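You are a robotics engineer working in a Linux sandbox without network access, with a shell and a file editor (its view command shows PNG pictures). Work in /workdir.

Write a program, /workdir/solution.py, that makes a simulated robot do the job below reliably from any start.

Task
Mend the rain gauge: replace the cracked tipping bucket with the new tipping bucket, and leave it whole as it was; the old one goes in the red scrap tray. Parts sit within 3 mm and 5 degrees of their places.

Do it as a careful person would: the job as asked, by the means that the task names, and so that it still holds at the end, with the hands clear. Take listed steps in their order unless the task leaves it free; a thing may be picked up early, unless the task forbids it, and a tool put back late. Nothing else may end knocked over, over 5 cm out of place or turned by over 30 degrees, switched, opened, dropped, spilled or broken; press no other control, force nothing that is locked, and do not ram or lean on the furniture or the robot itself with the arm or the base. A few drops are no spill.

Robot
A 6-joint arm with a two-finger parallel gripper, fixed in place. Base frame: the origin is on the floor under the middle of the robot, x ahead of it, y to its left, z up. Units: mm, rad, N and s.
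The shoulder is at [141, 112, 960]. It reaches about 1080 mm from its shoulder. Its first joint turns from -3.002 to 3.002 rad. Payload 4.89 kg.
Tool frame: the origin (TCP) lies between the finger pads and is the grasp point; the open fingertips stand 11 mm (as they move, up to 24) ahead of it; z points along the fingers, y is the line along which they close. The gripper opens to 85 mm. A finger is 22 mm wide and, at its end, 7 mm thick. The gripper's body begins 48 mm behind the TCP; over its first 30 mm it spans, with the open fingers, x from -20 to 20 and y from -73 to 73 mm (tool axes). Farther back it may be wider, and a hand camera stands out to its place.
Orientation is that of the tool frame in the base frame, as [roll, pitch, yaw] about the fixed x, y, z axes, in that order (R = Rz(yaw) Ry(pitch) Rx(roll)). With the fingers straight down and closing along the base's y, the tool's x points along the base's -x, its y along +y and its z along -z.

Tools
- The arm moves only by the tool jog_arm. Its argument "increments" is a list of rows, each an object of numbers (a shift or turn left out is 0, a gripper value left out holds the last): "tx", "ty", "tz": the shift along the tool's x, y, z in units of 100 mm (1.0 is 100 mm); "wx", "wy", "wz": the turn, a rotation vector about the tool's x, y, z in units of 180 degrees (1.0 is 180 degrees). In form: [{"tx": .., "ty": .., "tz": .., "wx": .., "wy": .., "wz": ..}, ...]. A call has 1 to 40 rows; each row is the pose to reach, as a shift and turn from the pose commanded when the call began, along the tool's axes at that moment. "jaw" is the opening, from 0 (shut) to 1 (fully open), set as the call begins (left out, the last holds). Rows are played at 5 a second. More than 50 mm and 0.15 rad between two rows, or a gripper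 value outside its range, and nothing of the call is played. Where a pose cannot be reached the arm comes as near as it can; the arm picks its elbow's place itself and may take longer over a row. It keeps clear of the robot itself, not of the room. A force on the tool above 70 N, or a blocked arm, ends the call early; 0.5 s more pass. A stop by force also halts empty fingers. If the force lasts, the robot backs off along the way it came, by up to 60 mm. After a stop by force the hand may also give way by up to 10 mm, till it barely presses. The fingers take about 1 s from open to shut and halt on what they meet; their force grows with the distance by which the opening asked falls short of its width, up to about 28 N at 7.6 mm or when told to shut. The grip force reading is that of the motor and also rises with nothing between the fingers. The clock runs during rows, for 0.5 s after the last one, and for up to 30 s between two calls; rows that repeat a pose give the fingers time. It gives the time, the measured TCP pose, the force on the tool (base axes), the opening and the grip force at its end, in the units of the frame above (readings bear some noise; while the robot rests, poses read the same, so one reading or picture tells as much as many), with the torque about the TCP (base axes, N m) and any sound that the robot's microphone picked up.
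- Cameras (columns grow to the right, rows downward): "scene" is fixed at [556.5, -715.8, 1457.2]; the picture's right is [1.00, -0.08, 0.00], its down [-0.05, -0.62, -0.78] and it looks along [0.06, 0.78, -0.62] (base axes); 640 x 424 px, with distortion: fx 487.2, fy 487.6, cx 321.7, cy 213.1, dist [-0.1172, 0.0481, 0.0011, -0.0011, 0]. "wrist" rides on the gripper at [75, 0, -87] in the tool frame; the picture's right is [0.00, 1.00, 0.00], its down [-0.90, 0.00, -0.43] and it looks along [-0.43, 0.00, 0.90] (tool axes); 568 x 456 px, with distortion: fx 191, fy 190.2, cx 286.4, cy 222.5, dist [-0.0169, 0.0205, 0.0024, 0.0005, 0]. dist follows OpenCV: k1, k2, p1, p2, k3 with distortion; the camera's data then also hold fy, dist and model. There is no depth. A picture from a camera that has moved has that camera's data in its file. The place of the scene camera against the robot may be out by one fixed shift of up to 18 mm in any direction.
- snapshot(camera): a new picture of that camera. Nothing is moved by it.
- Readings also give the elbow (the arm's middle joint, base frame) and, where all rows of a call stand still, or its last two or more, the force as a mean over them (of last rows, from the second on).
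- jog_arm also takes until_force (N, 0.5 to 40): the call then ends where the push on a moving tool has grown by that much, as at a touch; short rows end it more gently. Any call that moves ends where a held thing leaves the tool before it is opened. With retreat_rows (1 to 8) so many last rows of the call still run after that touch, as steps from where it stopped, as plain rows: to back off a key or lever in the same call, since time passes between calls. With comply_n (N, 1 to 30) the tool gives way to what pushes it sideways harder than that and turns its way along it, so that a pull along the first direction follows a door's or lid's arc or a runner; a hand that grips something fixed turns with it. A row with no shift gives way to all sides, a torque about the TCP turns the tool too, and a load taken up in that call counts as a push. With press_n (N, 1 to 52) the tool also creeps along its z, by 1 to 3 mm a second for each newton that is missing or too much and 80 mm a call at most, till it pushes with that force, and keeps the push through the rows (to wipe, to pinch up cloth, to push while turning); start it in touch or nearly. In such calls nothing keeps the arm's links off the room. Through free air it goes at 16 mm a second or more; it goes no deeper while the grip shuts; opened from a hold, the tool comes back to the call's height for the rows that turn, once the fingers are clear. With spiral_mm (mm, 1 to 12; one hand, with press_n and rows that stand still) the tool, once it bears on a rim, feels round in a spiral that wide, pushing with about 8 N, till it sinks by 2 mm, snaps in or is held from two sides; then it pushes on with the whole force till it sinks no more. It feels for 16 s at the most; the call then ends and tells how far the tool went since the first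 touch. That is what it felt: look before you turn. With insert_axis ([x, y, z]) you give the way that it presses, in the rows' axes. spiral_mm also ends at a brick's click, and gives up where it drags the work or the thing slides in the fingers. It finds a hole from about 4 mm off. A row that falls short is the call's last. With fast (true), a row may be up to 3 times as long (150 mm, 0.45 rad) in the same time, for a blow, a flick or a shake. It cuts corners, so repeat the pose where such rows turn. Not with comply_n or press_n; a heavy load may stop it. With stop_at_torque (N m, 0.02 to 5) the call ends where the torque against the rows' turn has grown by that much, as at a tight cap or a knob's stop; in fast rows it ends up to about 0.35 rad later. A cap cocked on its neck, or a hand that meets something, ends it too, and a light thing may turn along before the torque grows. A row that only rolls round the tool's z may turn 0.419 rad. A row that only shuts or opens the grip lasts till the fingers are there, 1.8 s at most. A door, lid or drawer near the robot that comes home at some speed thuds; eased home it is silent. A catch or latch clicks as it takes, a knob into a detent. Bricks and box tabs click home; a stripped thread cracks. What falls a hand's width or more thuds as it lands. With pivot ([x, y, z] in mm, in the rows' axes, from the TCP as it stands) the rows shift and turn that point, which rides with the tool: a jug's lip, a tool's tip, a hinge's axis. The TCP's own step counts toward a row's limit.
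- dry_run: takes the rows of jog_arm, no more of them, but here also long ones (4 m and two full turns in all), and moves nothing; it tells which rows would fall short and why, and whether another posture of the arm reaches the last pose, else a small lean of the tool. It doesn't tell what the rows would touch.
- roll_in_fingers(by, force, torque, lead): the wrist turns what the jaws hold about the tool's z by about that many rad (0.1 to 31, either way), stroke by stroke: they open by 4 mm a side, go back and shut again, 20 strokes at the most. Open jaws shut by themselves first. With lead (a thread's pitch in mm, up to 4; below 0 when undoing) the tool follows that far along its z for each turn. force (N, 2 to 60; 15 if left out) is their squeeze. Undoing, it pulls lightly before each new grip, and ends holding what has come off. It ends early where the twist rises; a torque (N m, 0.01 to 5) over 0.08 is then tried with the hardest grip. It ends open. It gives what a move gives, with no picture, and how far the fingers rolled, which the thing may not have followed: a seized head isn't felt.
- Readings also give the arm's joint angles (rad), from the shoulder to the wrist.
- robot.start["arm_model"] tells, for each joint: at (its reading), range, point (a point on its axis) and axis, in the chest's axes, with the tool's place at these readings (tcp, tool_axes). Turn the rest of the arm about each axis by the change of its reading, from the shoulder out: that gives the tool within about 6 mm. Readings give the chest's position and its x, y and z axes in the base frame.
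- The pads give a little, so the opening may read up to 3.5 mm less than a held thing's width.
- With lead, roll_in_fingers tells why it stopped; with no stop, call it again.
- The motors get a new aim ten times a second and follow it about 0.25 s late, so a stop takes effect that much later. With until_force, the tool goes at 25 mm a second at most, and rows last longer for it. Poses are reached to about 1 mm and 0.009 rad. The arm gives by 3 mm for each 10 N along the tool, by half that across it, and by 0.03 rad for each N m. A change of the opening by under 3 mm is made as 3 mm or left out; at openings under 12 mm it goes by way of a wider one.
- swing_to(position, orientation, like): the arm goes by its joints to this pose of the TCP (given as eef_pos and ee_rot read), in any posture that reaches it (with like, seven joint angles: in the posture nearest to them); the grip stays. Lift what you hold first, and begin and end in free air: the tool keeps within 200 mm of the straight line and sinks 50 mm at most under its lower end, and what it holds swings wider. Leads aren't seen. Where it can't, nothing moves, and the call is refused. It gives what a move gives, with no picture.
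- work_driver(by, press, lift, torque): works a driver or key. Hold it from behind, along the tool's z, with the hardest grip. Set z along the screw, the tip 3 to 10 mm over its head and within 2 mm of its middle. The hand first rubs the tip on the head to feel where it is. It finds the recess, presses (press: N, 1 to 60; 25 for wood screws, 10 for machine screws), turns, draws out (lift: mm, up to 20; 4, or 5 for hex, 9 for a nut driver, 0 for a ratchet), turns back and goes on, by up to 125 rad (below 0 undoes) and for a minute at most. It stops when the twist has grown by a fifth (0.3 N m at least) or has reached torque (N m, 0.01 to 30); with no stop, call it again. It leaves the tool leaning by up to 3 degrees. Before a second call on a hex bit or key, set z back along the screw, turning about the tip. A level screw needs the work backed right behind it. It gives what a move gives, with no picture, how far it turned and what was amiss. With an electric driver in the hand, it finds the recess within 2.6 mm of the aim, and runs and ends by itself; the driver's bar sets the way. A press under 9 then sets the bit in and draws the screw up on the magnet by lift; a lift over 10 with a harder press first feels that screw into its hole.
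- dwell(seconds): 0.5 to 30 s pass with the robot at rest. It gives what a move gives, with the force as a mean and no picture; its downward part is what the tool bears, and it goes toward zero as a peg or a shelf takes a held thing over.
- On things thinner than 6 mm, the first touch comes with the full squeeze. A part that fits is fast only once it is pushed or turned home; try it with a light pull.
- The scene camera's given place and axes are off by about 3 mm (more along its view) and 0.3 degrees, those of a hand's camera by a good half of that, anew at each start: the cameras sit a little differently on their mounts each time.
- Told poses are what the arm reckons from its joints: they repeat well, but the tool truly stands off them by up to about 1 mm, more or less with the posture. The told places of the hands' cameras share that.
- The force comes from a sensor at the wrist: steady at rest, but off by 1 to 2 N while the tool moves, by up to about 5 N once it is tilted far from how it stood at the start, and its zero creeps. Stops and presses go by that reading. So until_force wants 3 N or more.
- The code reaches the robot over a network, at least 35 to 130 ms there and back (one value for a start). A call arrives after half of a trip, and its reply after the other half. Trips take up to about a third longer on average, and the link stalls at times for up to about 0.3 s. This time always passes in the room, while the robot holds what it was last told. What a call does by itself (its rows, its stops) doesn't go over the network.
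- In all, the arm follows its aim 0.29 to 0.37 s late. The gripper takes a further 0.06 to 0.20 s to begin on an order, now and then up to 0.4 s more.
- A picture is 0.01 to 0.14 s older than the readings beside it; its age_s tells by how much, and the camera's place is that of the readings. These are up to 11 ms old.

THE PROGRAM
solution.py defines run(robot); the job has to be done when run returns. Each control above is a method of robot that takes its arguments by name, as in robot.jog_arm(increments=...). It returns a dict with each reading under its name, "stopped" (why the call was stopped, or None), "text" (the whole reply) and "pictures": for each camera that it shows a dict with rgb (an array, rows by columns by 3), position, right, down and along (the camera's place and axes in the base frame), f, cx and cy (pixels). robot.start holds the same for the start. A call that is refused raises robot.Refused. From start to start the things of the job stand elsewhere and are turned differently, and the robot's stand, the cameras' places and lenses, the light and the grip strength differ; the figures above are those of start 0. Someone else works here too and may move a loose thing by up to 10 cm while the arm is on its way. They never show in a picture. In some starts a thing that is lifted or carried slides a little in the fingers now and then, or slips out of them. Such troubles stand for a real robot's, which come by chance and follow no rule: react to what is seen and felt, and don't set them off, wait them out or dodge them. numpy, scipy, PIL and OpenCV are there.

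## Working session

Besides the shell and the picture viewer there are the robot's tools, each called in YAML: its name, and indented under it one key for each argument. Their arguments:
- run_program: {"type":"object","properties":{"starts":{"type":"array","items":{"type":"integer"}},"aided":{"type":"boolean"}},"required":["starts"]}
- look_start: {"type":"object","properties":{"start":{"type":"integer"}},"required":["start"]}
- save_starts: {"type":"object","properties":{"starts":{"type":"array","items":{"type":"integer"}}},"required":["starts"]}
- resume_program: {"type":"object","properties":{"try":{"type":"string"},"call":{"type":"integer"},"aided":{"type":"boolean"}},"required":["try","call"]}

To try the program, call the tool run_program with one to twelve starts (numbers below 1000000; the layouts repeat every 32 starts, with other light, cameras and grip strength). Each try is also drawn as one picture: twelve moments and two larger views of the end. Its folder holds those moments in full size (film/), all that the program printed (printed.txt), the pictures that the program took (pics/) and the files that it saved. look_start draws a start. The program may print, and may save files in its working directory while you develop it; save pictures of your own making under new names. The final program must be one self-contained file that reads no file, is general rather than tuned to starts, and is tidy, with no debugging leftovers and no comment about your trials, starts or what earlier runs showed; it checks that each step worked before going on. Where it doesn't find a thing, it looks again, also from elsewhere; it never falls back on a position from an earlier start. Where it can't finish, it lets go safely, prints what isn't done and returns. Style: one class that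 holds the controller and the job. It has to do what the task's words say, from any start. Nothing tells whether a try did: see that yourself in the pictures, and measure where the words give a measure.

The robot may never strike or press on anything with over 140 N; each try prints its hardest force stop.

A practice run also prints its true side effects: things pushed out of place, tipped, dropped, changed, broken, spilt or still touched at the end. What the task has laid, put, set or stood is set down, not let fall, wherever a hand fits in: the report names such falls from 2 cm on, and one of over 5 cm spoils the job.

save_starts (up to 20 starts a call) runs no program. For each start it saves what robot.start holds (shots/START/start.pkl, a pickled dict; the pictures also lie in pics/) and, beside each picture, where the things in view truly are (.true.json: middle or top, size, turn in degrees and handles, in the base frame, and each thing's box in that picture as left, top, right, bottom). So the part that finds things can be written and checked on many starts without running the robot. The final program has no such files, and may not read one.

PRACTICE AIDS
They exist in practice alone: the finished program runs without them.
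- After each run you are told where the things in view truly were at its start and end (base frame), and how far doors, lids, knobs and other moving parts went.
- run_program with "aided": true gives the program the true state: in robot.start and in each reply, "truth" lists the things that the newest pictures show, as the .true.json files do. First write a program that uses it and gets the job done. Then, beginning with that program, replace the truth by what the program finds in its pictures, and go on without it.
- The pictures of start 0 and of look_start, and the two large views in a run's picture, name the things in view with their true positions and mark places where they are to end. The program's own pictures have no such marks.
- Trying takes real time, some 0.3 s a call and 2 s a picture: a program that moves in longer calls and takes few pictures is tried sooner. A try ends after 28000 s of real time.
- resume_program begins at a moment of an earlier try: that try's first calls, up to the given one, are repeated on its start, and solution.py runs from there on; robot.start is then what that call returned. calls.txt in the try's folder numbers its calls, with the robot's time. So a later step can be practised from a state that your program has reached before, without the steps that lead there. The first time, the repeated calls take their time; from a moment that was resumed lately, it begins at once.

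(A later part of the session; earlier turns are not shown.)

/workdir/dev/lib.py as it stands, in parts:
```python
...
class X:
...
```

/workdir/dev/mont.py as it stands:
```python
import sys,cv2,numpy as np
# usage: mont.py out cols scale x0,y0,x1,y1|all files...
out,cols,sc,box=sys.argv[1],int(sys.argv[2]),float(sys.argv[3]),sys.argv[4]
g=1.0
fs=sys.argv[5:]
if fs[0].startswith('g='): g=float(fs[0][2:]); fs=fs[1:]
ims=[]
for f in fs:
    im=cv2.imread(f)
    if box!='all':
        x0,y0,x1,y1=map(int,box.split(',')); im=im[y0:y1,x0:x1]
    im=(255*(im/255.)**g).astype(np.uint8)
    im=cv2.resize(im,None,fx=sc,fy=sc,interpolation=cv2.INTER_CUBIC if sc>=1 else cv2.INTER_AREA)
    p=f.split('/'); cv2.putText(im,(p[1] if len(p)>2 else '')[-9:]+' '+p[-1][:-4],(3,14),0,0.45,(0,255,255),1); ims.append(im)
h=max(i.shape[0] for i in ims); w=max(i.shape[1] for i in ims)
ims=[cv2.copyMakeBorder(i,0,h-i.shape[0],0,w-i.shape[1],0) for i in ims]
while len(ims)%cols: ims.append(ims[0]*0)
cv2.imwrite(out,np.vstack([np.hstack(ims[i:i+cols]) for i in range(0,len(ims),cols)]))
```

resume_program:
  try: "005_start0"
  call: 108
  aided: true

```text
start 0: the program ran to its end; ended at 217 s after 47 calls; force stops 0; side effects: none; picture: runs/006_start0/film.png
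truly, at the start (base frame, mm): rain gauge base middle [607.0, 126.0, 757.0], turned -69.0 degrees; new tipping bucket middle [759.0, -230.0, 749.0], turned -40.0 degrees; funnel cover middle [607.0, 126.0, 794.0], turned -69.0 degrees; scrap top [742.0, 1.0, 742.0], turned -173.0 degrees; grey kit board middle [617.0, 16.0, 734.0], turned -45.0 degrees; red scrap tray middle [742.0, 1.0, 753.0], turned -173.0 degrees
truly, at the end (base frame, mm): rain gauge base middle [607.0, 126.0, 757.0], turned -69.0 degrees; funnel cover middle [607.0, 126.0, 794.0], turned -69.0 degrees; cracked tipping bucket middle [742.0, 1.0, 753.0], turned 7.0 degrees; scrap top [742.0, 1.0, 742.0], turned -173.0 degrees; grey kit board middle [617.0, 16.0, 734.0], turned -45.0 degrees; red scrap tray middle [742.0, 1.0, 753.0], turned -173.0 degrees; leaflet middle [814.0, 277.0, 863.0], turned -54.0 degrees; thumb nut middle [423.0, 451.0, 737.0], turned -45.0 degrees; shield roof middle [351.0, 419.0, 738.0], turned -45.0 degrees
193.8 pos=[469.3, 200.2, 795.7] err=[-0.7  0.2 -0.3] rerr=[-0.002 -0.002  0.001] F=[0.1, -0.4, 0.5] T=[0.03, 0.0, 0.0] w=85.2 g=0.1 stop= [] []
jaw: t=196.6 pos=[469.2, 199.8, 796.2] err=[-0.8 -0.2  0.2] rerr=[-0.002 -0.002  0.001] F=[-0.1, -0.3, 0.1] T=[0.04, -0.02, 0.01] w=54.0 g=26.7 stop= [] []
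go: t=198.1 pos=[469.2, 199.8, 880.0] err=[-0.8 -0.2  0. ] rerr=[-0.001 -0.003  0.002] F=[-0.3, 0.0, -0.7] T=[-0.02, -0.07, -0.02] w=54.0 g=27.1 stop= [] []
go: t=199.9 pos=[606.6, 126.0, 879.7] err=[-0.4  0.  -0.3] rerr=[-0.003 -0.003  0.001] F=[-0.2, -0.3, -0.6] T=[0.0, -0.03, 0.01] w=54.0 g=27.0 stop= [] []
go: t=203.0 pos=[606.7, 126.3, 829.6] err=[-0.3  0.3 -0.4] rerr=[-0.001 -0.003  0.002] F=[-0.2, 0.1, -0.3] T=[0.01, -0.02, 0.03] w=54.0 g=27.2 stop= [] []
go: t=206.0 pos=[606.6, 126.5, 813.4] err=[-0.4  0.5  8.4] rerr=[-0.001 -0.003  0.002] F=[0.5, -0.3, 0.8] T=[0.05, 0.03, 0.0] w=54.0 g=27.6 stop=stopped in row 11: the force on the tool changed b [] []
{'name': 'funnel cover', 'centre': [606.0, 126.0, 795.0], 'size': [124.0, 54.0, 80.0], 'yaw': -69.0, 'tilt': 0, 'foot_top_z': [755.0, 835.0]}
push: t=207.3 pos=[606.7, 126.5, 813.3] err=[0.1 0.  1.4] rerr=[0. 0. 0.] F=[0.1, -0.4, 3.4] T=[0.07, 0.05, 0.0] w=54.0 g=27.3 stop= [] []
0.0, 1.0]]
push: t=208.5 pos=[606.9, 126.5, 813.2] err=[0.3 0.  2.8] rerr=[-0.002 -0.001 -0.   ] F=[-0.3, -0.2, 8.0] T=[0.03, 0.1, -0.01] w=54.0 g=27.6 stop= [] []
0.0, 1.0]]
push: t=209.6 pos=[607.3, 126.5, 813.3] err=[0.7 0.  4.4] rerr=[-0.001 -0.003 -0.   ] F=[1.4, -0.3, 9.6] T=[0.04, 0.08, 0.01] w=54.0 g=27.2 stop= [] []
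0.0, 1.0]]
push: t=210.7 pos=[607.1, 126.5, 813.3] err=[0.5 0.  5.9] rerr=[-0.001 -0.003 -0.   ] F=[0.4, -0.3, 12.6] T=[0.04, 0.15, -0.01] w=54.0 g=27.9 stop= [] []
0.0, 1.0]]
push: t=211.8 pos=[607.1, 126.5, 812.3] err=[0.5 0.  6.4] rerr=[0. 0. 0.] F=[-0.1, 0.5, 15.5] T=[-0.02, 0.18, 0.01] w=54.0 g=27.7 stop= ['heard: snap'] []
3, -0.0001, 1.0]]
heard: snap
{'name': 'funnel cover', 'centre': [607.0, 126.0, 794.0], 'size': [124.0, 54.0, 80.0], 'yaw': -69.0, 'tilt': 0, 'foot_top_z': [754.0, 834.0]}
go: t=213.2 pos=[607.1, 126.5, 812.3] err=[0.1 0.5 0.3] rerr=[0. 0. 0.] F=[1.1, 2.6, 1.1] T=[0.01, 0.04, -0.02] w=54.0 g=28.0 stop= [] []
jaw: t=215.7 pos=[606.8, 125.6, 812.2] err=[-0.2 -0.4  0.2] rerr=[0. 0. 0.] F=[0.0, -0.1, 0.5] T=[-0.01, 0.0, 0.0] w=85.2 g=0.0 stop= [] []
go: t=217.3 pos=[607.4, 125.4, 900.4] err=[ 0.4 -0.6  0.4] rerr=[0. 0. 0.] F=[0.0, 0.3, -0.3] T=[-0.05, 0.01, -0.01] w=85.2 g=0.1 stop= [] []
```

```bash
cd /workdir; R=runs/006_start0; cut -c1-230 $R/printed.txt | grep -v '^[0-9]' | sed 's/rerr=\[[^]]*\]//' | head -27;  python3 dev/mont.py /tmp/v.png 4 2 180,130,400,330 g=0.9 $R/d0.png $R/d2.png $R/d4.png $R/d5.png $R/d6.png $R/d7.png $R/d10.png $R/d11.png
```

```text
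go: t=159.0 pos=[606.7, 126.0, 812.6] err=[-0.3  0.   0.6]  F=[-0.1, -0.7, -0.1] T=[0.07, -0.01, 0.0] w=24.0 g=27.5 stop= [] []
go: t=161.4 pos=[607.0, 126.4, 800.9] err=[0.  0.4 5.9]  F=[0.4, -0.2, 0.7] T=[0.01, 0.07, 0.0] w=24.0 g=27.7 stop=stopped in row 9: the force on the tool changed by [] []
{'name': 'new tipping bucket', 'centre': [607.0, 125.0, 782.0], 'size': [72.0, 37.0, 23.0], 'yaw': -69.0, 'tilt': 0, 'foot_top_z': [770.0, 794.0]}
jaw: t=164.0 pos=[607.0, 126.4, 800.9] err=[0. 0. 0.]  F=[0.2, -0.2, 0.6] T=[0.01, 0.04, 0.0] w=44.9 g=0.0 stop= [] []
go: t=165.5 pos=[606.6, 126.2, 849.9] err=[-0.4  0.2 -0.1]  F=[0.1, -0.2, -0.2] T=[0.01, 0.01, 0.0] w=44.9 g=0.0 stop= [] []
{'name': 'new tipping bucket', 'centre': [607.0, 125.0, 779.0], 'size': [72.0, 37.0, 23.0], 'yaw': -69.0, 'tilt': 0, 'foot_top_z': [768.0, 791.0]}
go: t=167.4 pos=[559.8, 0.3, 850.0] err=[0.3 0.3 0. ]  F=[0.2, 0.1, 0.0] T=[0.0, 0.03, -0.02] w=70.0 g=0.1 stop= [] []
go: t=168.7 pos=[559.3, 0.2, 770.2] err=[-0.2  0.2  0.2]  F=[-0.1, -0.1, 0.2] T=[-0.01, -0.01, 0.0] w=70.0 g=0.0 stop= [] []
jaw: t=171.2 pos=[559.3, 0.2, 770.4] err=[-0.2  0.2  0.4]  F=[0.2, 0.0, 0.3] T=[-0.03, 0.04, 0.01] w=46.0 g=27.5 stop= [] []
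go: t=172.6 pos=[559.1, 0.2, 850.3] err=[-0.4  0.2  0.3]  F=[0.2, -0.4, -0.2] T=[0.05, 0.04, -0.02] w=46.0 g=27.6 stop= [] []
go: t=174.3 pos=[606.9, 126.5, 849.8] err=[-0.1  0.5 -0.2]  F=[-0.1, -0.4, -0.4] T=[0.05, -0.02, 0.0] w=46.0 g=27.7 stop= [] []
{'name': 'pivot clip', 'centre': [606.0, 126.0, 838.0], 'size': [16.0, 46.0, 42.0], 'yaw': -69.0, 'tilt': 0, 'foot_top_z': [817.0, 859.0]}
go: t=175.6 pos=[607.3, 126.3, 815.1] err=[0.3 0.3 0.1]  F=[0.1, -0.5, 0.2] T=[0.06, 0.0, 0.01] w=46.0 g=27.2 stop= [] []
go: t=179.1 pos=[607.5, 126.2, 793.9] err=[0.5 0.2 8.9]  F=[0.2, -0.7, 1.2] T=[0.1, 0.01, 0.0] w=46.0 g=27.8 stop=stopped in row 14: the force on the tool changed b [] []
{'name': 'pivot clip', 'centre': [607.0, 126.0, 782.0], 'size': [16.0, 46.0, 42.0], 'yaw': -69.0, 'tilt': 0, 'foot_top_z': [761.0, 803.0]}
push: t=180.6 pos=[607.1, 126.2, 793.7] err=[-0.4  0.   1.3]  F=[-0.2, -0.6, 4.7] T=[0.09, 0.02, 0.01] w=46.0 g=27.3 stop= [] []
push: t=181.9 pos=[607.6, 126.2, 793.6] err=[0.1 0.  2.7]  F=[-0.2, -0.7, 7.4] T=[0.09, 0.04, 0.0] w=46.0 g=27.0 stop= [] []
push: t=183.0 pos=[607.2, 126.3, 792.7] err=[-0.3  0.1  3.3]  F=[0.2, -0.4, 8.0] T=[0.03, 0.08, 0.01] w=46.0 g=27.7 stop= ['heard: snap'] []
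heard: snap
push: t=184.1 pos=[607.2, 126.3, 792.6] err=[-0.3  0.1  4.7]  F=[-2.3, -0.3, 12.8] T=[0.04, 0.13, 0.03] w=46.0 g=27.6 stop= [] []
push: t=185.2 pos=[607.2, 126.3, 792.6] err=[-0.3  0.1  6.2]  F=[-3.0, -0.2, 15.3] T=[0.02, 0.15, 0.05] w=46.0 g=27.5 stop= [] []
{'name': 'pivot clip', 'centre': [607.0, 126.0, 781.0], 'size': [16.0, 46.0, 42.0], 'yaw': -69.0, 'tilt': 0, 'foot_top_z': [760.0, 802.0]}
go: t=186.6 pos=[607.2, 126.3, 792.6] err=[0.2 0.3 0.6]  F=[3.0, -0.2, 2.8] T=[0.0, 0.09, 0.08] w=46.0 g=27.6 stop= [] []
jaw: t=188.9 pos=[606.1, 126.4, 791.8] err=[-0.9  0.4 -0.2]  F=[0.0, -0.3, 0.1] T=[0.04, -0.01, 0.01] w=70.0 g=0.1 stop= [] []
go: t=190.4 pos=[606.5, 126.3, 880.2] err=[-0.5  0.3  0.2]  F=[0.1, -0.3, -0.5] T=[0.02, 0.0, 0.01] w=70.0 g=0.1 stop= [] []
{'name': 'pivot clip', 'centre': [607.0, 126.0, 781.0], 'size': [16.0, 46.0, 42.0], 'yaw': -69.0, 'tilt': 0, 'foot_top_z': [760.0, 802.0]} {'name': 'new tipping bucket', 'centre': [607.0, 125.0, 779.0], 'size': [72.0, 37.0, 23.0],
go: t=192.3 pos=[469.1, 200.4, 880.1] err=[-0.9  0.4  0.1]  F=[0.3, -0.5, 0.3] T=[0.08, 0.03, 0.02] w=85.2 g=0.0 stop= [] []
```

View /tmp/v.png

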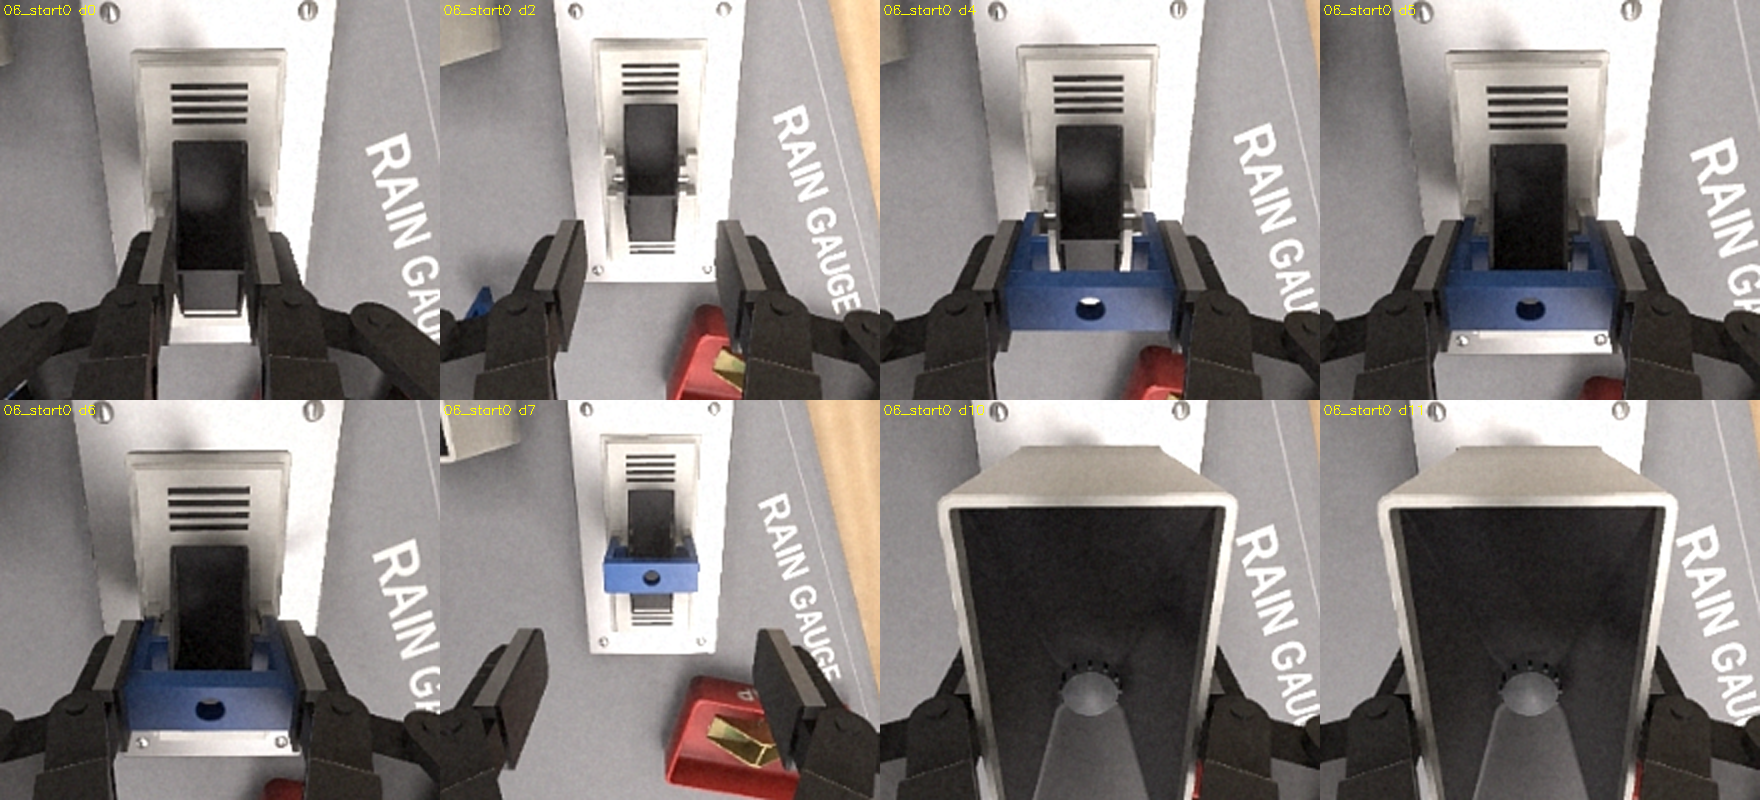

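```bash
cd /workdir
cat > /tmp/a.py <<'E'
import json,pickle,numpy as np
from scipy.spatial.transform import Rotation as Rot
np.set_printoptions(precision=3,suppress=True,linewidth=200)
for s in range(0,32):
    st=pickle.load(open(f'shots/{s}/start.pkl','rb'))
    w=st['pictures']['wrist']; sc=st['pictures']['scene']
    R=Rot.from_euler('xyz',st['ee_rot']).as_matrix()
    t=json.load(open(f'shots/{s}/pics/000_scene.true.json'))['things']
    g=[x for x in t if x['name']=='rain gauge base'][0]['centre']
    a=st['arm_model']
    print(s,np.round(R.T@(w['position']-st['eef_pos']),1),R.T@w['along'],w['rgb'].shape[:2],w['f'],w['dist'][:2],'| sc',sc['f'],sc['rgb'].shape[:2],'|',a['point'][0],st['chest position'],np.round(st['joint angles'],1)[[0,6]],round(np.hypot(g[0]-60,g[1])), np.round(st['ee_rot'][2],2))
E
python3 /tmp/a.py | awk 'NR<=12 || NR>27'; python3 dev/mont.py /tmp/v.png 4 0.8 all shots/{1,2,5,8,12,18,28,30}/pics/000_wrist.png
```

```text
0 [ 74.8  -0.  -86.4] [-0.431 -0.     0.902] (456, 568) 191.0 [-0.017  0.021] | sc 487.2 (424, 640) | [60.0, 0.0, 0.0] [-0.1, -0.1, 960.1] [-0.6 -0.6] 561 3.14
1 [ 75.2   0.1 -86.3] [-0.429 -0.     0.903] (456, 568) 191.0 [-0.017  0.021] | sc 506.6 (424, 640) | [60.0, 0.0, 0.0] [0.0, -0.0, 960.0] [-1.1 -1.1] 843 -3.14
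2 [ 74.9   0.1 -86.4] [-0.43   0.001  0.903] (456, 568) 191.0 [-0.017  0.021] | sc 506.6 (424, 640) | [60.0, 0.0, 0.0] [0.0, -0.0, 960.1] [1.4 1.4] 748 3.14
3 [ 75.4  -0.  -86.1] [-0.43   0.001  0.903] (456, 568) 191.0 [-0.017  0.021] | sc 506.6 (424, 640) | [60.0, 0.0, 0.0] [-0.2, 0.1, 959.9] [0.9 0.9] 873 -3.14
4 [ 74.8   0.3 -86.3] [-0.428  0.002  0.904] (456, 568) 191.0 [-0.017  0.021] | sc 506.6 (424, 640) | [60.0, 0.0, 0.0] [-0.1, 0.0, 959.9] [-1.1 -1.1] 878 3.14
5 [ 74.4   0.  -85.7] [-0.43  -0.     0.903] (456, 568) 191.0 [-0.017  0.021] | sc 436.7 (424, 640) | [60.0, 0.0, 0.0] [0.1, -0.1, 960.1] [-0. -0.] 741 -3.14
6 [ 75.1  -0.2 -86.2] [-0.43  -0.001  0.903] (456, 568) 191.0 [-0.017  0.021] | sc 506.6 (424, 640) | [60.0, 0.0, 0.0] [-0.1, 0.0, 960.0] [-1. -1.] 856 3.14
7 [ 74.8  -0.3 -85.7] [-0.43   0.001  0.903] (456, 568) 191.0 [-0.017  0.021] | sc 506.6 (424, 640) | [60.0, 0.0, 0.0] [-0.2, -0.1, 960.1] [1.6 1.6] 843 -3.14
8 [ 75.4  -0.2 -86. ] [-0.432 -0.     0.902] (456, 568) 191.0 [-0.017  0.021] | sc 491.0 (424, 640) | [60.0, 0.0, 0.0] [-0.1, 0.1, 959.9] [-0.3 -0.3] 830 -3.14
9 [ 74.8  -0.3 -86.1] [-0.429  0.002  0.903] (456, 568) 191.0 [-0.017  0.021] | sc 506.6 (424, 640) | [60.0, 0.0, 0.0] [-0.0, 0.0, 959.9] [0.7 0.7] 757 3.14
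10 [ 74.9   0.1 -85.9] [-0.431 -0.001  0.903] (456, 568) 191.0 [-0.017  0.021] | sc 506.6 (424, 640) | [60.0, 0.0, 0.0] [-0.0, 0.1, 959.9] [-0.9 -0.9] 876 3.14
11 [ 75.    0.  -86.2] [-0.429  0.001  0.903] (456, 568) 191.0 [-0.017  0.021] | sc 506.6 (424, 640) | [60.0, 0.0, 0.0] [-0.1, 0.1, 959.8] [-0.9 -0.9] 826 3.14
27 [ 74.9   0.2 -86.1] [-0.43  -0.     0.903] (456, 568) 191.0 [-0.017  0.021] | sc 459.9 (424, 640) | [60.0, 0.0, 0.0] [0.1, -0.1, 960.0] [0.5 0.5] 894 -3.14
28 [ 74.9  -0.  -86. ] [-0.431 -0.     0.902] (456, 568) 191.0 [-0.017  0.021] | sc 506.6 (424, 640) | [60.0, 0.0, 0.0] [0.0, -0.0, 960.1] [1.3 1.3] 904 3.14
29 [ 75.4   0.1 -86. ] [-0.429  0.001  0.904] (456, 568) 191.0 [-0.017  0.021] | sc 506.6 (424, 640) | [60.0, 0.0, 0.0] [0.1, 0.0, 960.0] [-1. -1.] 896 -3.14
30 [ 74.9   0.2 -86.2] [-0.43   0.001  0.903] (456, 568) 191.0 [-0.017  0.021] | sc 506.6 (424, 640) | [60.0, 0.0, 0.0] [0.0, 0.1, 959.9] [-1.8 -1.8] 779 -3.14
31 [ 74.8  -0.  -86.6] [-0.43  -0.002  0.903] (456, 568) 191.0 [-0.017  0.021] | sc 506.6 (424, 640) | [60.0, 0.0, 0.0] [-0.0, -0.1, 959.9] [-0.4 -0.4] 828 -3.14
```

View /tmp/v.png

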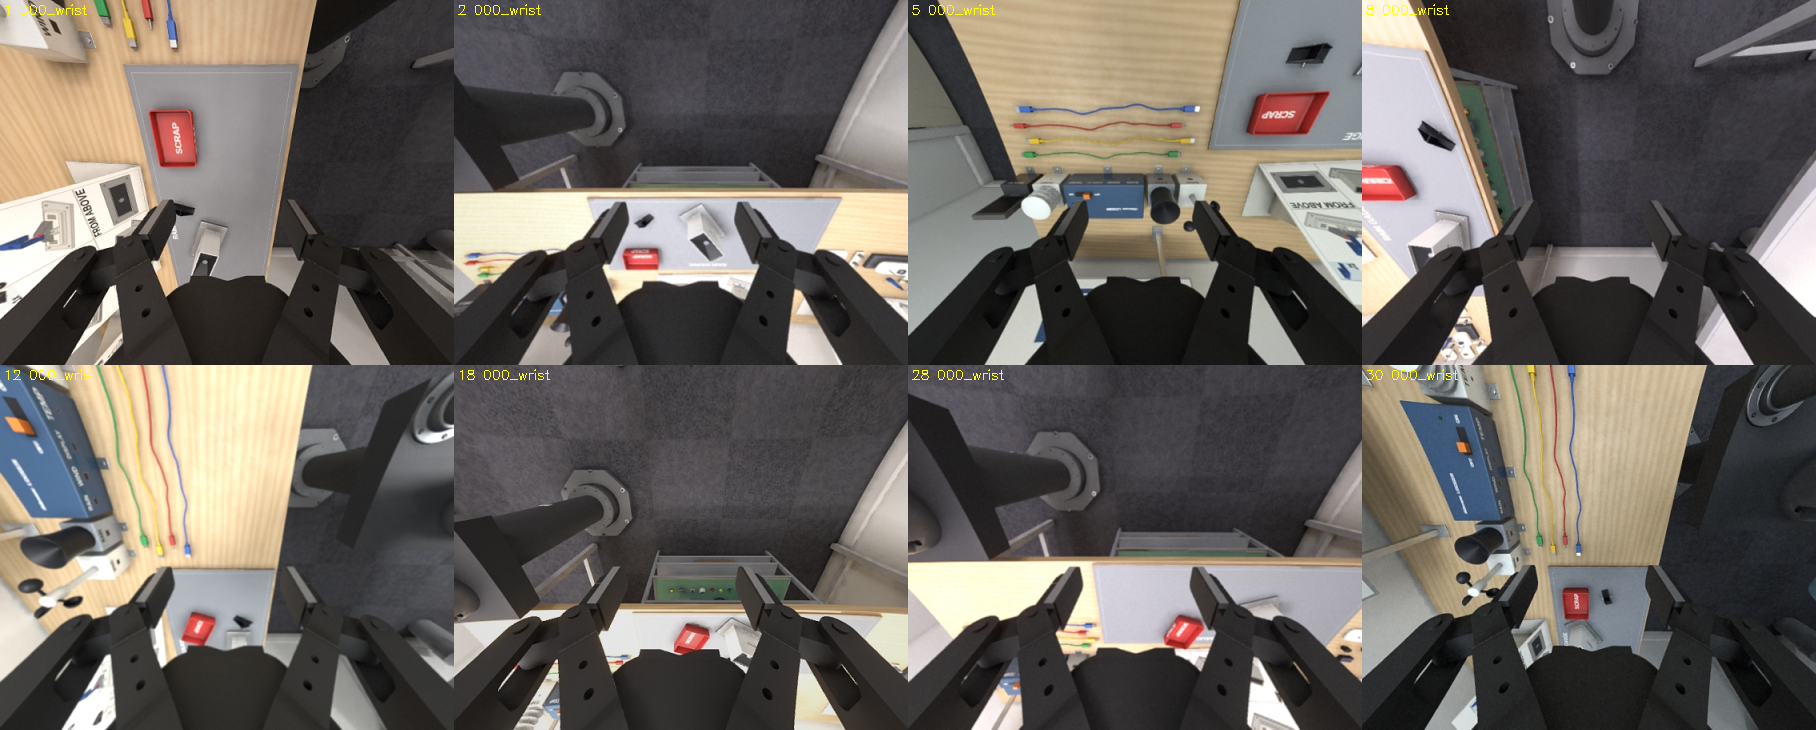

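```bash
cd /workdir; cat > dev/coarse.py <<'E'
import numpy as np, cv2, pickle, json, time, sys
BOARD_Z=738.
def unit(a): return np.array([np.cos(a),np.sin(a)])
def rot2(a): return np.array([[np.cos(a),-np.sin(a)],[np.sin(a),np.cos(a)]])
class View:
    def __init__(s,pic):
        s.rgb=pic['rgb'].astype(np.float32); s.grey=s.rgb.mean(2)
        s.o=np.array(pic['position'],float); s.R=np.array([pic['right'],pic['down'],pic['along']],float).T
        s.K=np.array([[pic['f'],0,pic['cx']],[0,pic.get('fy',pic['f']),pic['cy']],[0,0,1.]]); s.dist=np.array(pic.get('dist',[0]*5),float)
    def project(s,P):
        c=(P-s.o)@s.R; z=np.maximum(c[...,2],1e-3); x=np.clip(c[...,0]/z,-3,3); y=np.clip(c[...,1]/z,-3,3)
        k1,k2,p1,p2,k3=s.dist; r=x*x+y*y; g=1+r*(k1+r*(k2+r*k3))
        return np.stack([s.K[0,0]*(x*g+2*p1*x*y+p2*(r+2*x*x))+s.K[0,2], s.K[1,1]*(y*g+p1*(r+2*y*y)+2*p2*x*y)+s.K[1,2]],-1)
    def plan(s,z,centre,half,res,yaw=0):
        a=np.arange(-half,half+res/2,res); X,Y=np.meshgrid(a,a); xy=np.stack([X,Y],-1)@rot2(yaw).T+centre
        uv=s.project(np.dstack([xy,np.full(X.shape,z)])).astype(np.float32)
        h,w=s.grey.shape
        ok=(uv[...,0]>=0)&(uv[...,0]<=w-1)&(uv[...,1]>=0)&(uv[...,1]<=h-1)
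        return cv2.remap(s.rgb,uv[...,0],uv[...,1],cv2.INTER_LINEAR),ok,xy
def rect(size,yaw,res,n):
    a=(np.arange(n)-n//2)*res; X,Y=np.meshgrid(a,a); q=np.stack([X,Y],-1)@rot2(yaw)
    return np.clip((size[0]/2-abs(q[...,0]))/res+.5,0,1)*np.clip((size[1]/2-abs(q[...,1]))/res+.5,0,1)
def find_rim(v,centre,half,z=834.,res=2.):
    im,ok,xy=v.plan(z,centre,half,res); g=np.log(im.mean(2)+10); g[~ok]=np.log(60)
    n=int(140/res)|1; best=[]
    for yaw in np.radians(np.arange(0,180,4)):
        inner=rect((114,44),yaw,res,n); mean=cv2.filter2D(g,-1,inner/inner.sum())
        sides=[]
        a=(np.arange(n)-n//2)*res; X,Y=np.meshgrid(a,a); q=np.stack([X,Y],-1)@rot2(yaw)
        ring=rect((126,56),yaw,res,n)-rect((119,49),yaw,res,n); lip=inner-rect((106,36),yaw,res,n)
        ends=abs(q[...,0])-abs(q[...,1])>35
        for m in (ends&(q[...,0]>0),ends&(q[...,0]<0),~ends&(q[...,1]>0),~ends&(q[...,1]<0)):
            k=ring*m/(ring*m).sum()-0.5*lip*m/(lip*m).sum()
            sides.append(cv2.filter2D(g,-1,k)-0.5*mean)
        sc=np.min(sides,0)*.5+np.mean(sides,0)*.5; i=np.unravel_index(sc.argmax(),sc.shape); best.append((sc[i],xy[i],yaw))
    best.sort(key=lambda b:-b[0])
    second=max([b[0] for b in best if np.linalg.norm(b[1]-best[0][1])>50]+[0])
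    return best[0]+(second,)
def find_board(v,gauge):
    res=4.
    im,ok,xy=v.plan(BOARD_Z,gauge,800,res)
    L=np.log(im+8); lum=L.mean(2); warm=L[...,0]-L[...,2]
    d=np.linalg.norm(xy-gauge,axis=2)
    near=ok&(d>100)&(d<190)
    H,ex,ey=np.histogram2d(lum[near],warm[near],bins=(40,60),range=((3.5,5.6),(-.6,.9)))
    H=cv2.GaussianBlur(H,(0,0),1.5); i,j=np.unravel_index(H.argmax(),H.shape); l0,w0=ex[i]+.026,ey[j]+.0125
    grey=ok&(abs(lum-l0)<.3)&(abs(warm-w0)<.12); wood=ok&(warm-w0>.25)&(lum>l0-.3); floor=ok&(lum<l0-.6)
    inside=(grey*1.-wood*2.-floor*.5).astype(np.float32); outside=(wood*1.-grey*1.).astype(np.float32)
    n=len(lum); best=(-1e9,)
    for deg in np.arange(0,180,1.):
        M=cv2.getRotationMatrix2D((n//2,n//2),deg,1)
        a,b=[cv2.warpAffine(m,M,(n,n)) for m in (inside,outside)]
        box=lambda m,w,h: cv2.boxFilter(m,-1,(int(w/res)|1,int(h/res)|1),normalize=False,borderType=0)
        sc=box(a,820,360)+box(b,860,400)-box(b,820,360)
        hx,hy=int(370/res),int(150/res)
        sc=sc[n//2-hy:n//2+hy+1,n//2-hx:n//2+hx+1]
        i=np.unravel_index(sc.argmax(),sc.shape)
        if sc[i]>best[0]: best=(sc[i],gauge+rot2(np.radians(deg))@(np.array([i[1]-hx,i[0]-hy])*res),np.radians(deg))
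    return best
if __name__=='__main__':
  for s in range(32):
    st=pickle.load(open(f'shots/{s}/start.pkl','rb')); v=View(st['pictures']['scene'])
    T={x['name']:x for c in('scene','wrist') for x in json.load(open(f'shots/{s}/pics/000_{c}.true.json'))['things']}
    t=time.time(); sc,p,yaw,sec=find_rim(v,np.array([300.,0]),900)
    g=T['funnel cover']; t1=time.time()
    b=find_board(v,p)
    print(s,f"{sc:.2f} {sec:.2f}",p-g['centre'][:2],round((np.degrees(yaw)-g['yaw']+90)%180-90),'board',round(b[0]*16/820/360,2),np.round(b[1]-(p-g['centre'][:2])),round(np.degrees(b[2])),T.get('grey kit board',{}).get('centre'),f'{t1-t:.1f} {time.time()-t1:.1f}')
E
python3 dev/coarse.py
```

```text
0 0.94 0.53 [ -5. -10.] 1 board 0.84 [615.  16.] 135 [617.0, 16.0, 734.0] 7.6 0.5
1 0.87 0.44 [12.  6.] -2 board 0.83 [ 664. -456.] 0 [658.0, -451.0, 734.0] 9.6 0.6
2 0.95 0.48 [-3. -7.] 1 board 0.87 [409. 722.] 91 None 8.0 0.6
3 0.56 0.37 [ -66. -700.] 7 board 0.55 [513. 981.] 72 None 8.7 0.4
4 1.01 0.47 [10. -2.] 2 board 0.58 [ 652. -506.] 0 None 7.6 0.4
5 1.07 0.48 [-14.  -1.] 2 board 0.65 [397. 725.] 91 None 7.4 0.5
6 1.06 0.48 [-9.  6.] 0 board 0.61 [ 873. -452.] 0 None 9.1 0.6
7 0.93 0.45 [-11.  -8.] -1 board 0.73 [399. 814.] 90 None 9.1 0.5
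8 1.06 0.52 [0. 8.] -1 board 0.87 [ 708. -500.] 0 None 8.4 0.4
9 1.05 0.46 [-8.  0.] 1 board 0.61 [400. 676.] 90 [398.0, 675.0, 734.0] 7.6 0.7
10 0.99 0.48 [11.  2.] 0 board 0.75 [ 875. -498.] 0 None 7.0 0.5
11 0.97 0.49 [ 6. -5.] 1 board 0.67 [ 812. -447.] 0 None 8.7 0.5
12 0.89 0.42 [-9.  8.] -1 board 0.7 [ 676. -549.] 1 None 8.7 0.5
13 0.93 0.51 [ 9. -9.] 2 board 0.64 [ 723. -449.] 0 None 7.5 0.6
14 1.06 0.52 [4. 6.] 0 board 0.77 [398. 780.] 90 None 8.4 0.6
15 0.98 0.46 [-7. -9.] 2 board 0.74 [ 763. -499.] 0 None 9.5 0.6
16 0.89 0.52 [-3.  3.] 2 board 0.59 [396. 822.] 91 None 9.0 0.7
17 0.94 0.46 [-3. -7.] 0 board 0.69 [391. 717.] 90 None 8.9 0.8
18 1.08 0.56 [-12.  -1.] -1 board 0.89 [398. 827.] 90 None 8.0 0.9
19 1.01 0.53 [ 2. -9.] -1 board 0.88 [394. 723.] 90 None 9.5 1.1
20 0.83 0.43 [-8.  9.] 2 board 0.92 [ 798. -453.] 0 None 9.6 0.8
21 0.96 0.48 [ 8. 17.] 0 board 0.7 [397. 774.] 91 None 9.1 0.5
22 0.79 0.59 [5. 2.] -1 board 0.91 [401. 672.] 90 None 9.7 0.6
23 1.07 0.45 [17. -4.] -1 board 0.67 [ 725. -450.] 0 None 9.1 0.6
24 0.97 0.49 [ 9. -6.] 0 board 0.73 [ 679. -500.] 0 None 9.2 0.6
25 1.06 0.46 [ -9. -10.] -2 board 0.73 [387. 668.] 90 None 7.7 0.6
26 0.95 0.45 [-5. -3.] -1 board 0.68 [397. 772.] 91 None 9.4 0.5
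27 1.05 0.51 [-8. -8.] -1 board 0.71 [402. 728.] 90 [398.0, 725.0, 734.0] 8.4 0.6
28 0.93 0.51 [-11.  -3.] 2 board 0.94 [397. 751.] 90 None 9.8 0.7
29 0.83 0.41 [-2.  7.] 1 board 0.56 [ 822. -549.] 0 None 10.1 0.8
30 1.01 0.61 [ 9. -4.] -1 board 0.66 [ 729. -446.] 0 None 10.0 1.1
31 0.94 0.45 [-4. -9.] 1 board 0.88 [ 726. -501.] 0 None 9.6 0.8
```

```bash
cd /workdir
cat > dev/aided_body.py <<'E'
from scipy.spatial.transform import Rotation
def wrap(a): return (a+np.pi)%(2*np.pi)-np.pi
def tool_axes(heading,tilt=0.):
    c,s=np.cos(heading),np.sin(heading)
    return np.array([[c,s,0],[s,-c,0],[0,0,-1.]])@Rotation.from_euler('y',-tilt).as_matrix()
class Lost(Exception): pass
class Job:
    def __init__(s,robot):
        s.robot=robot; s.reading=robot.start; s.log=[]; s.truth={}
        s.aim_p,s.aim_R=s.measured(); s.heading=np.arctan2(s.aim_R[1,0],s.aim_R[0,0]); s.tilt=0.
        s.axis=np.array(robot.start['arm_model']['point'][0][:2]); s.holding=None
        s.note(robot.start)
    def note(s,o):
        for t in o.get('truth') or []: s.truth[t['name']]=t
    def measured(s): return np.array(s.reading['eef_pos'],float),Rotation.from_euler('xyz',s.reading['ee_rot']).as_matrix()
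    def pan(s,p):
        d=np.asarray(p)[:2]-s.axis; return np.arctan2(d[1],d[0])-np.arcsin(133.3/np.linalg.norm(d))
    def roll(s,p,h): return wrap(np.pi+s.pan(p)-h)
    def reach(s,z): return np.hypot(np.sqrt(813.**2-(z+242-960)**2)+100,133.3)
    def within(s,p):
        p=np.array(p,float); d=p[:2]-s.axis; p[:2]=s.axis+d*min(1,s.reach(p[2])/np.linalg.norm(d)); return p
    def easy(s,p,yaw): return min((yaw,yaw+np.pi),key=lambda h:abs(s.roll(p,h)))
    def move(s,p,heading=None,jaw=None,speed=180.,hold=1,tag='',**kw):
        p=np.array(p,float); heading=s.heading if heading is None else heading
        turn=s.pan(p)-s.pan(s.aim_p)-(s.roll(p,heading)-s.roll(s.aim_p,s.heading))
        n=int(min(38,np.ceil(max(1,1.3*np.linalg.norm(p-s.aim_p)/(speed/5),1.3*abs(turn)/.13))))
        t=np.arange(1,n+1)/n; t=t-.25*np.sin(2*np.pi*t)/(2*np.pi)
        rows=[]
        for f in list(t)+[1.]*hold:
            R=tool_axes(s.heading+f*turn)
            d=s.aim_R.T@(p-s.aim_p)*f/100; w=Rotation.from_matrix(s.aim_R.T@R).as_rotvec()/np.pi
            rows.append(dict(zip(('tx','ty','tz','wx','wy','wz'),map(float,(*d,*w)))))
        if jaw is not None: kw['jaw']=jaw/85
        o=s.reading=s.robot.jog_arm(increments=rows,**kw)
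        q,Rm=s.measured(); err=q-p; rerr=Rotation.from_matrix(Rm@R.T).as_rotvec()
        extra=[l for l in o['text'].split('chest axes')[1].split('\n')[1:] if 'force on the tool changed' not in l]
        print(f"{tag} t={o['time_s']} p={o['eef_pos']} e={np.round(err,1)} r={np.round(rerr*1000)} F={o['contact_force']} w={o['width']} g={o['grasp_force']} {'STOP' if o['stopped'] else ''} {extra or ''}")
        if o['stopped']:
            line=p-s.aim_p; f=np.clip((q-s.aim_p)@line/max(line@line,1e-6),0,1)
            s.aim_p=s.aim_p+f*line; s.heading+=f*turn; s.aim_R=tool_axes(s.heading)
            if 'changed by as much' not in o['stopped']: raise Lost(o['stopped'])
        else:
            free=np.linalg.norm(o['contact_force'])<2.5 and not s.holding
            s.aim_p=p+(.2*err if free else 0); s.aim_R=Rotation.from_rotvec(.2*rerr*free).as_matrix()@R; s.heading=heading
        return o
    def jaw(s,w): return s.move(s.aim_p,jaw=w,hold=1,tag='jaw')
    def snap(s,tag,cam='wrist'):
        o=s.robot.snapshot(camera=cam); s.note(o)
        s.log.append(dict(tag=tag,cam=cam,t=o['time_s'],pos=o['eef_pos'],rot=o['ee_rot'],width=o['width'],truth=o.get('truth')))
        json.dump(s.log,open('log.json','w'))
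        if s.holding:
            t=s.truth[s.holding]; q,R=s.measured()
            print('  inhand',tag,np.round(R.T@(t['centre']-q),1),'tilt',t['tilt'],'yaw',round(np.degrees(wrap(2*(np.radians(t['yaw'])-s.heading))/2),1),'seen' if any(x['name']==s.holding for x in o['truth']) else 'UNSEEN')
        return o
    def where(s,n): t=s.truth[n]; return np.array(t['centre'][:2],float),np.radians(t['yaw'])
    def up(s,z,**kw): return s.move([*s.aim_p[:2],z],**kw)
    def spot(s,size,others):
        c,a=s.board; best=None
        boxes=[]
        for n in others:
            p,y=s.where(n); z=s.truth[n]['size']; boxes.append(outline(p,y,z))
        for u in np.arange(-400,401,15):
            for v in np.arange(-150,151,15):
                p=c+rot2(a)@[u,v]
                if np.linalg.norm(p-s.axis)>820: continue
                for y in (a,a+np.pi/2):
                    o=outline(p,y,size); q=abs((o-c)@rot2(a)).max(0)
                    if q[0]>380 or q[1]>150: continue
                    gap=min(np.linalg.norm(o[:,None]-b,axis=2).min() for b in boxes)
                    cost=np.linalg.norm(p-s.where('rain gauge base')[0])-10*min(gap,75)
                    if best is None or cost<best[0]: best=(cost,p,s.easy(p,y),gap)
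        print('spot',best); return best[1:3]
    def pick(s,n,foot,grip,open_w,look,carry,heading=None):
        for k in range(3):
            p,y=s.where(n); h=s.easy(p,y) if heading is None else heading+wrap(2*(y-heading))/2
            s.move([*p,s.aim_p[2]],h,jaw=85,tag='over '+n); s.snap('high '+n)
            p,y=s.where(n); h=h+wrap(2*(y-h))/2
            s.move([*p,foot+look],h,tag='look'); s.snap('look '+n)
            p2,y2=s.where(n)
            if np.linalg.norm(p2-p)<2: break
            print('MOVED',n,p,p2)
            s.up(carry)
        s.move([*p,foot+grip+25],h,jaw=open_w,tag='pre')
        s.move([*p,foot+grip],h,until_force=6,tag='down'); s.snap('at '+n)
        p2,y2=s.where(n)
        if np.linalg.norm(p2-p)>2: print('MOVED LATE',n,p,p2); s.up(carry); return s.pick(n,foot,grip,open_w,look,carry,heading)
        s.jaw(0); s.holding=n; s.snap('gripped '+n)
        s.up(foot+grip+14,speed=20,tag='pull'); 
        s.up(carry,speed=100,tag='lift'); s.snap('lifted '+n)
    def put(s,p,h,z,open_w,press=0):
        n=s.holding
        s.move([*p,s.aim_p[2]],h,tag='carry'); s.snap('carried '+n)
        s.move([*p,z+(14 if n!='funnel cover' else 12)],h,speed=60,tag='lower'); s.snap('hover '+n)
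        if n=='new tipping bucket':
            s.move([*p,z+.5],h,until_force=3,speed=8,tag='seat')
        else: s.move([*p,z-4],h,until_force=4,speed=10,tag='touch')
        s.snap('down '+n)
        if press:
            z0=s.aim_p[2]
            for d in (4,7,10,13):
                o=s.up(z0-d,speed=10,tag='press')
                if 'snap' in o['text']: break
            else: print('NOSNAP')
            s.move([*s.aim_p[:2],s.reading['eef_pos'][2]],tag='ease')
        s.holding=None
        s.jaw(open_w); s.up(z+50,speed=100,tag='clear'); s.jaw(85); s.snap('left '+n); print('  left',s.truth[n])
        s.up(868)
    def run(s):
        v=View(s.robot.start['pictures']['scene'])
        g,gy=s.where('rain gauge base'); b=find_board(v,g); s.board=b[1:]
        mid=(g+s.where('new tipping bucket')[0])/2
        h=s.easy(mid,s.board[1]+np.pi/2); c,a=s.board
        mid=c+unit(a)*((mid-c)@unit(a))-60*unit(h)
        s.move(s.within([*mid,1010]),h,tag='survey'); s.snap('survey')
        s.move(s.within([*mid,940]),h,tag='survey'); s.snap('survey')
        H=s.easy(g,gy)
        s.move(s.within([*g,885]),H+np.pi/2*np.sign(s.roll(g,H)),tag='side'); s.snap('side cover')
        s.move(s.within([*g,880]),H)
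        others=['rain gauge base','red scrap tray','new tipping bucket']
        s.pick('funnel cover',754,58,85,122,868,H)
        p,hc=s.spot((124,54),others); s.put(p,hc,796,85)
        s.pick('pivot clip',760,32,70,70,835,H)
        p,hp=s.spot((30,70),others+['funnel cover']); s.up(862); s.put(p,hp,770,70)
        s.pick('cracked tipping bucket',768,35.5,46,50,862,H)
        p,y=s.where('red scrap tray'); s.move([*p,862],s.easy(p,y)); s.snap('tray'); p,y=s.where('red scrap tray')
        s.put(p,s.easy(p,y),777.5,44)
        s.move([*g,868],H); s.up(815); s.snap('empty seat'); s.up(862)
        s.pick('new tipping bucket',738,35.5,56,65,862)
        s.put(g,H,803.5,44)
        s.pick('pivot clip',738,32,70,70,862,hp); s.put(g,H,792,70,press=1)
        s.pick('funnel cover',738,58,85,122,868,hc); s.put(g,H,812,85,press=1)
def outline(p,y,size):
    t=np.linspace(-1,1,7); q=np.concatenate([np.c_[t,t*0+k] for k in(-1,0,1)]+[np.c_[t*0+k,t] for k in(-1,1)])*size[:2]/2
    return p+q@rot2(y).T
def run(robot):
    j=Job(robot)
    try: j.run()
    except Lost as e:
        print('LOST',e); n=j.holding; j.holding=None; j.snap('lost'); j.snap('lost','scene'); print('  fell',j.truth.get(n))
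        j.jaw(85); j.snap('lost open')
E
(sed '/^if __name__/,$d' dev/coarse.py; cat dev/aided_body.py) > solution.py
```

```text
(no output)
```

run_program:
  starts: [28]
  aided: true

```text
start 28: the program crashed; ended at 6 s after 2 calls; force stops 0; side effects: none; picture: runs/007_start28/film.png
truly, at the start (base frame, mm): rain gauge base middle [397.0, 839.0, 757.0], turned -70.0 degrees; new tipping bucket middle [294.0, 678.0, 749.0], turned 134.0 degrees; funnel cover middle [397.0, 839.0, 794.0], turned -70.0 degrees; scrap top [487.0, 628.0, 742.0], turned -20.0 degrees
truly, at the end (base frame, mm): rain gauge base middle [397.0, 839.0, 757.0], turned -70.0 degrees; new tipping bucket middle [294.0, 678.0, 749.0], turned 134.0 degrees; funnel cover middle [397.0, 839.0, 794.0], turned -70.0 degrees; scrap top [487.0, 628.0, 742.0], turned -20.0 degrees; grey kit board middle [397.0, 750.0, 734.0], turned -90.0 degrees; red scrap tray middle [487.0, 628.0, 753.0], turned -20.0 degrees; leaflet middle [705.0, 748.0, 863.0], turned -87.0 degrees
survey t=5.4 p=[445.1, 758.9, 1009.2] e=[ 0.1  0.4 -0.8] r=[ 0. -0. -1.] F=[0.2, -0.4, 1.1] w=85.1 g=0.1  
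Traceback (most recent call last):
  File "solution.py", line 196, in run
    try: j.run()
         ~~~~~^^
  File "solution.py", line 173, in run
    s.move(s.within([*mid,1010]),h,tag='survey'); s.snap('survey')
                                                  ~~~~~~^^^^^^^^^^
  File "solution.py", line 108, in snap
    s.log.append(dict(tag=tag,cam=cam,t=o['time_s'],pos=o['eef_pos'],rot=o['ee_rot'],width=o['width'],truth=o.get('truth')))
                                        ~^^^^^^^^^^
KeyError: 'time_s'
```

```bash
cd /workdir; cut -c1-170 runs/007_start28/printed.txt | head -60
```

```text
survey t=5.4 p=[445.1, 758.9, 1009.2] e=[ 0.1  0.4 -0.8] r=[ 0. -0. -1.] F=[0.2, -0.4, 1.1] w=85.1 g=0.1  
Traceback (most recent call last):
  File "solution.py", line 196, in run
    try: j.run()
         ~~~~~^^
  File "solution.py", line 173, in run
    s.move(s.within([*mid,1010]),h,tag='survey'); s.snap('survey')
                                                  ~~~~~~^^^^^^^^^^
  File "solution.py", line 108, in snap
    s.log.append(dict(tag=tag,cam=cam,t=o['time_s'],pos=o['eef_pos'],rot=o['ee_rot'],width=o['width'],truth=o.get('truth')))
                                        ~^^^^^^^^^^
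KeyError: 'time_s'
```

```bash
cd /workdir; sed -i "s/s.log.append(dict(tag=tag,cam=cam,t=o\['time_s'\],pos=o\['eef_pos'\],rot=o\['ee_rot'\],width=o\['width'\]/r=s.reading; s.log.append(dict(tag=tag,cam=cam,t=r['time_s'],pos=r['eef_pos'],rot=r['ee_rot'],width=r['width']/" dev/aided_body.py; (sed '/^if __name__/,$d' dev/coarse.py; cat dev/aided_body.py) > solution.py
```

```text
(no output)
```

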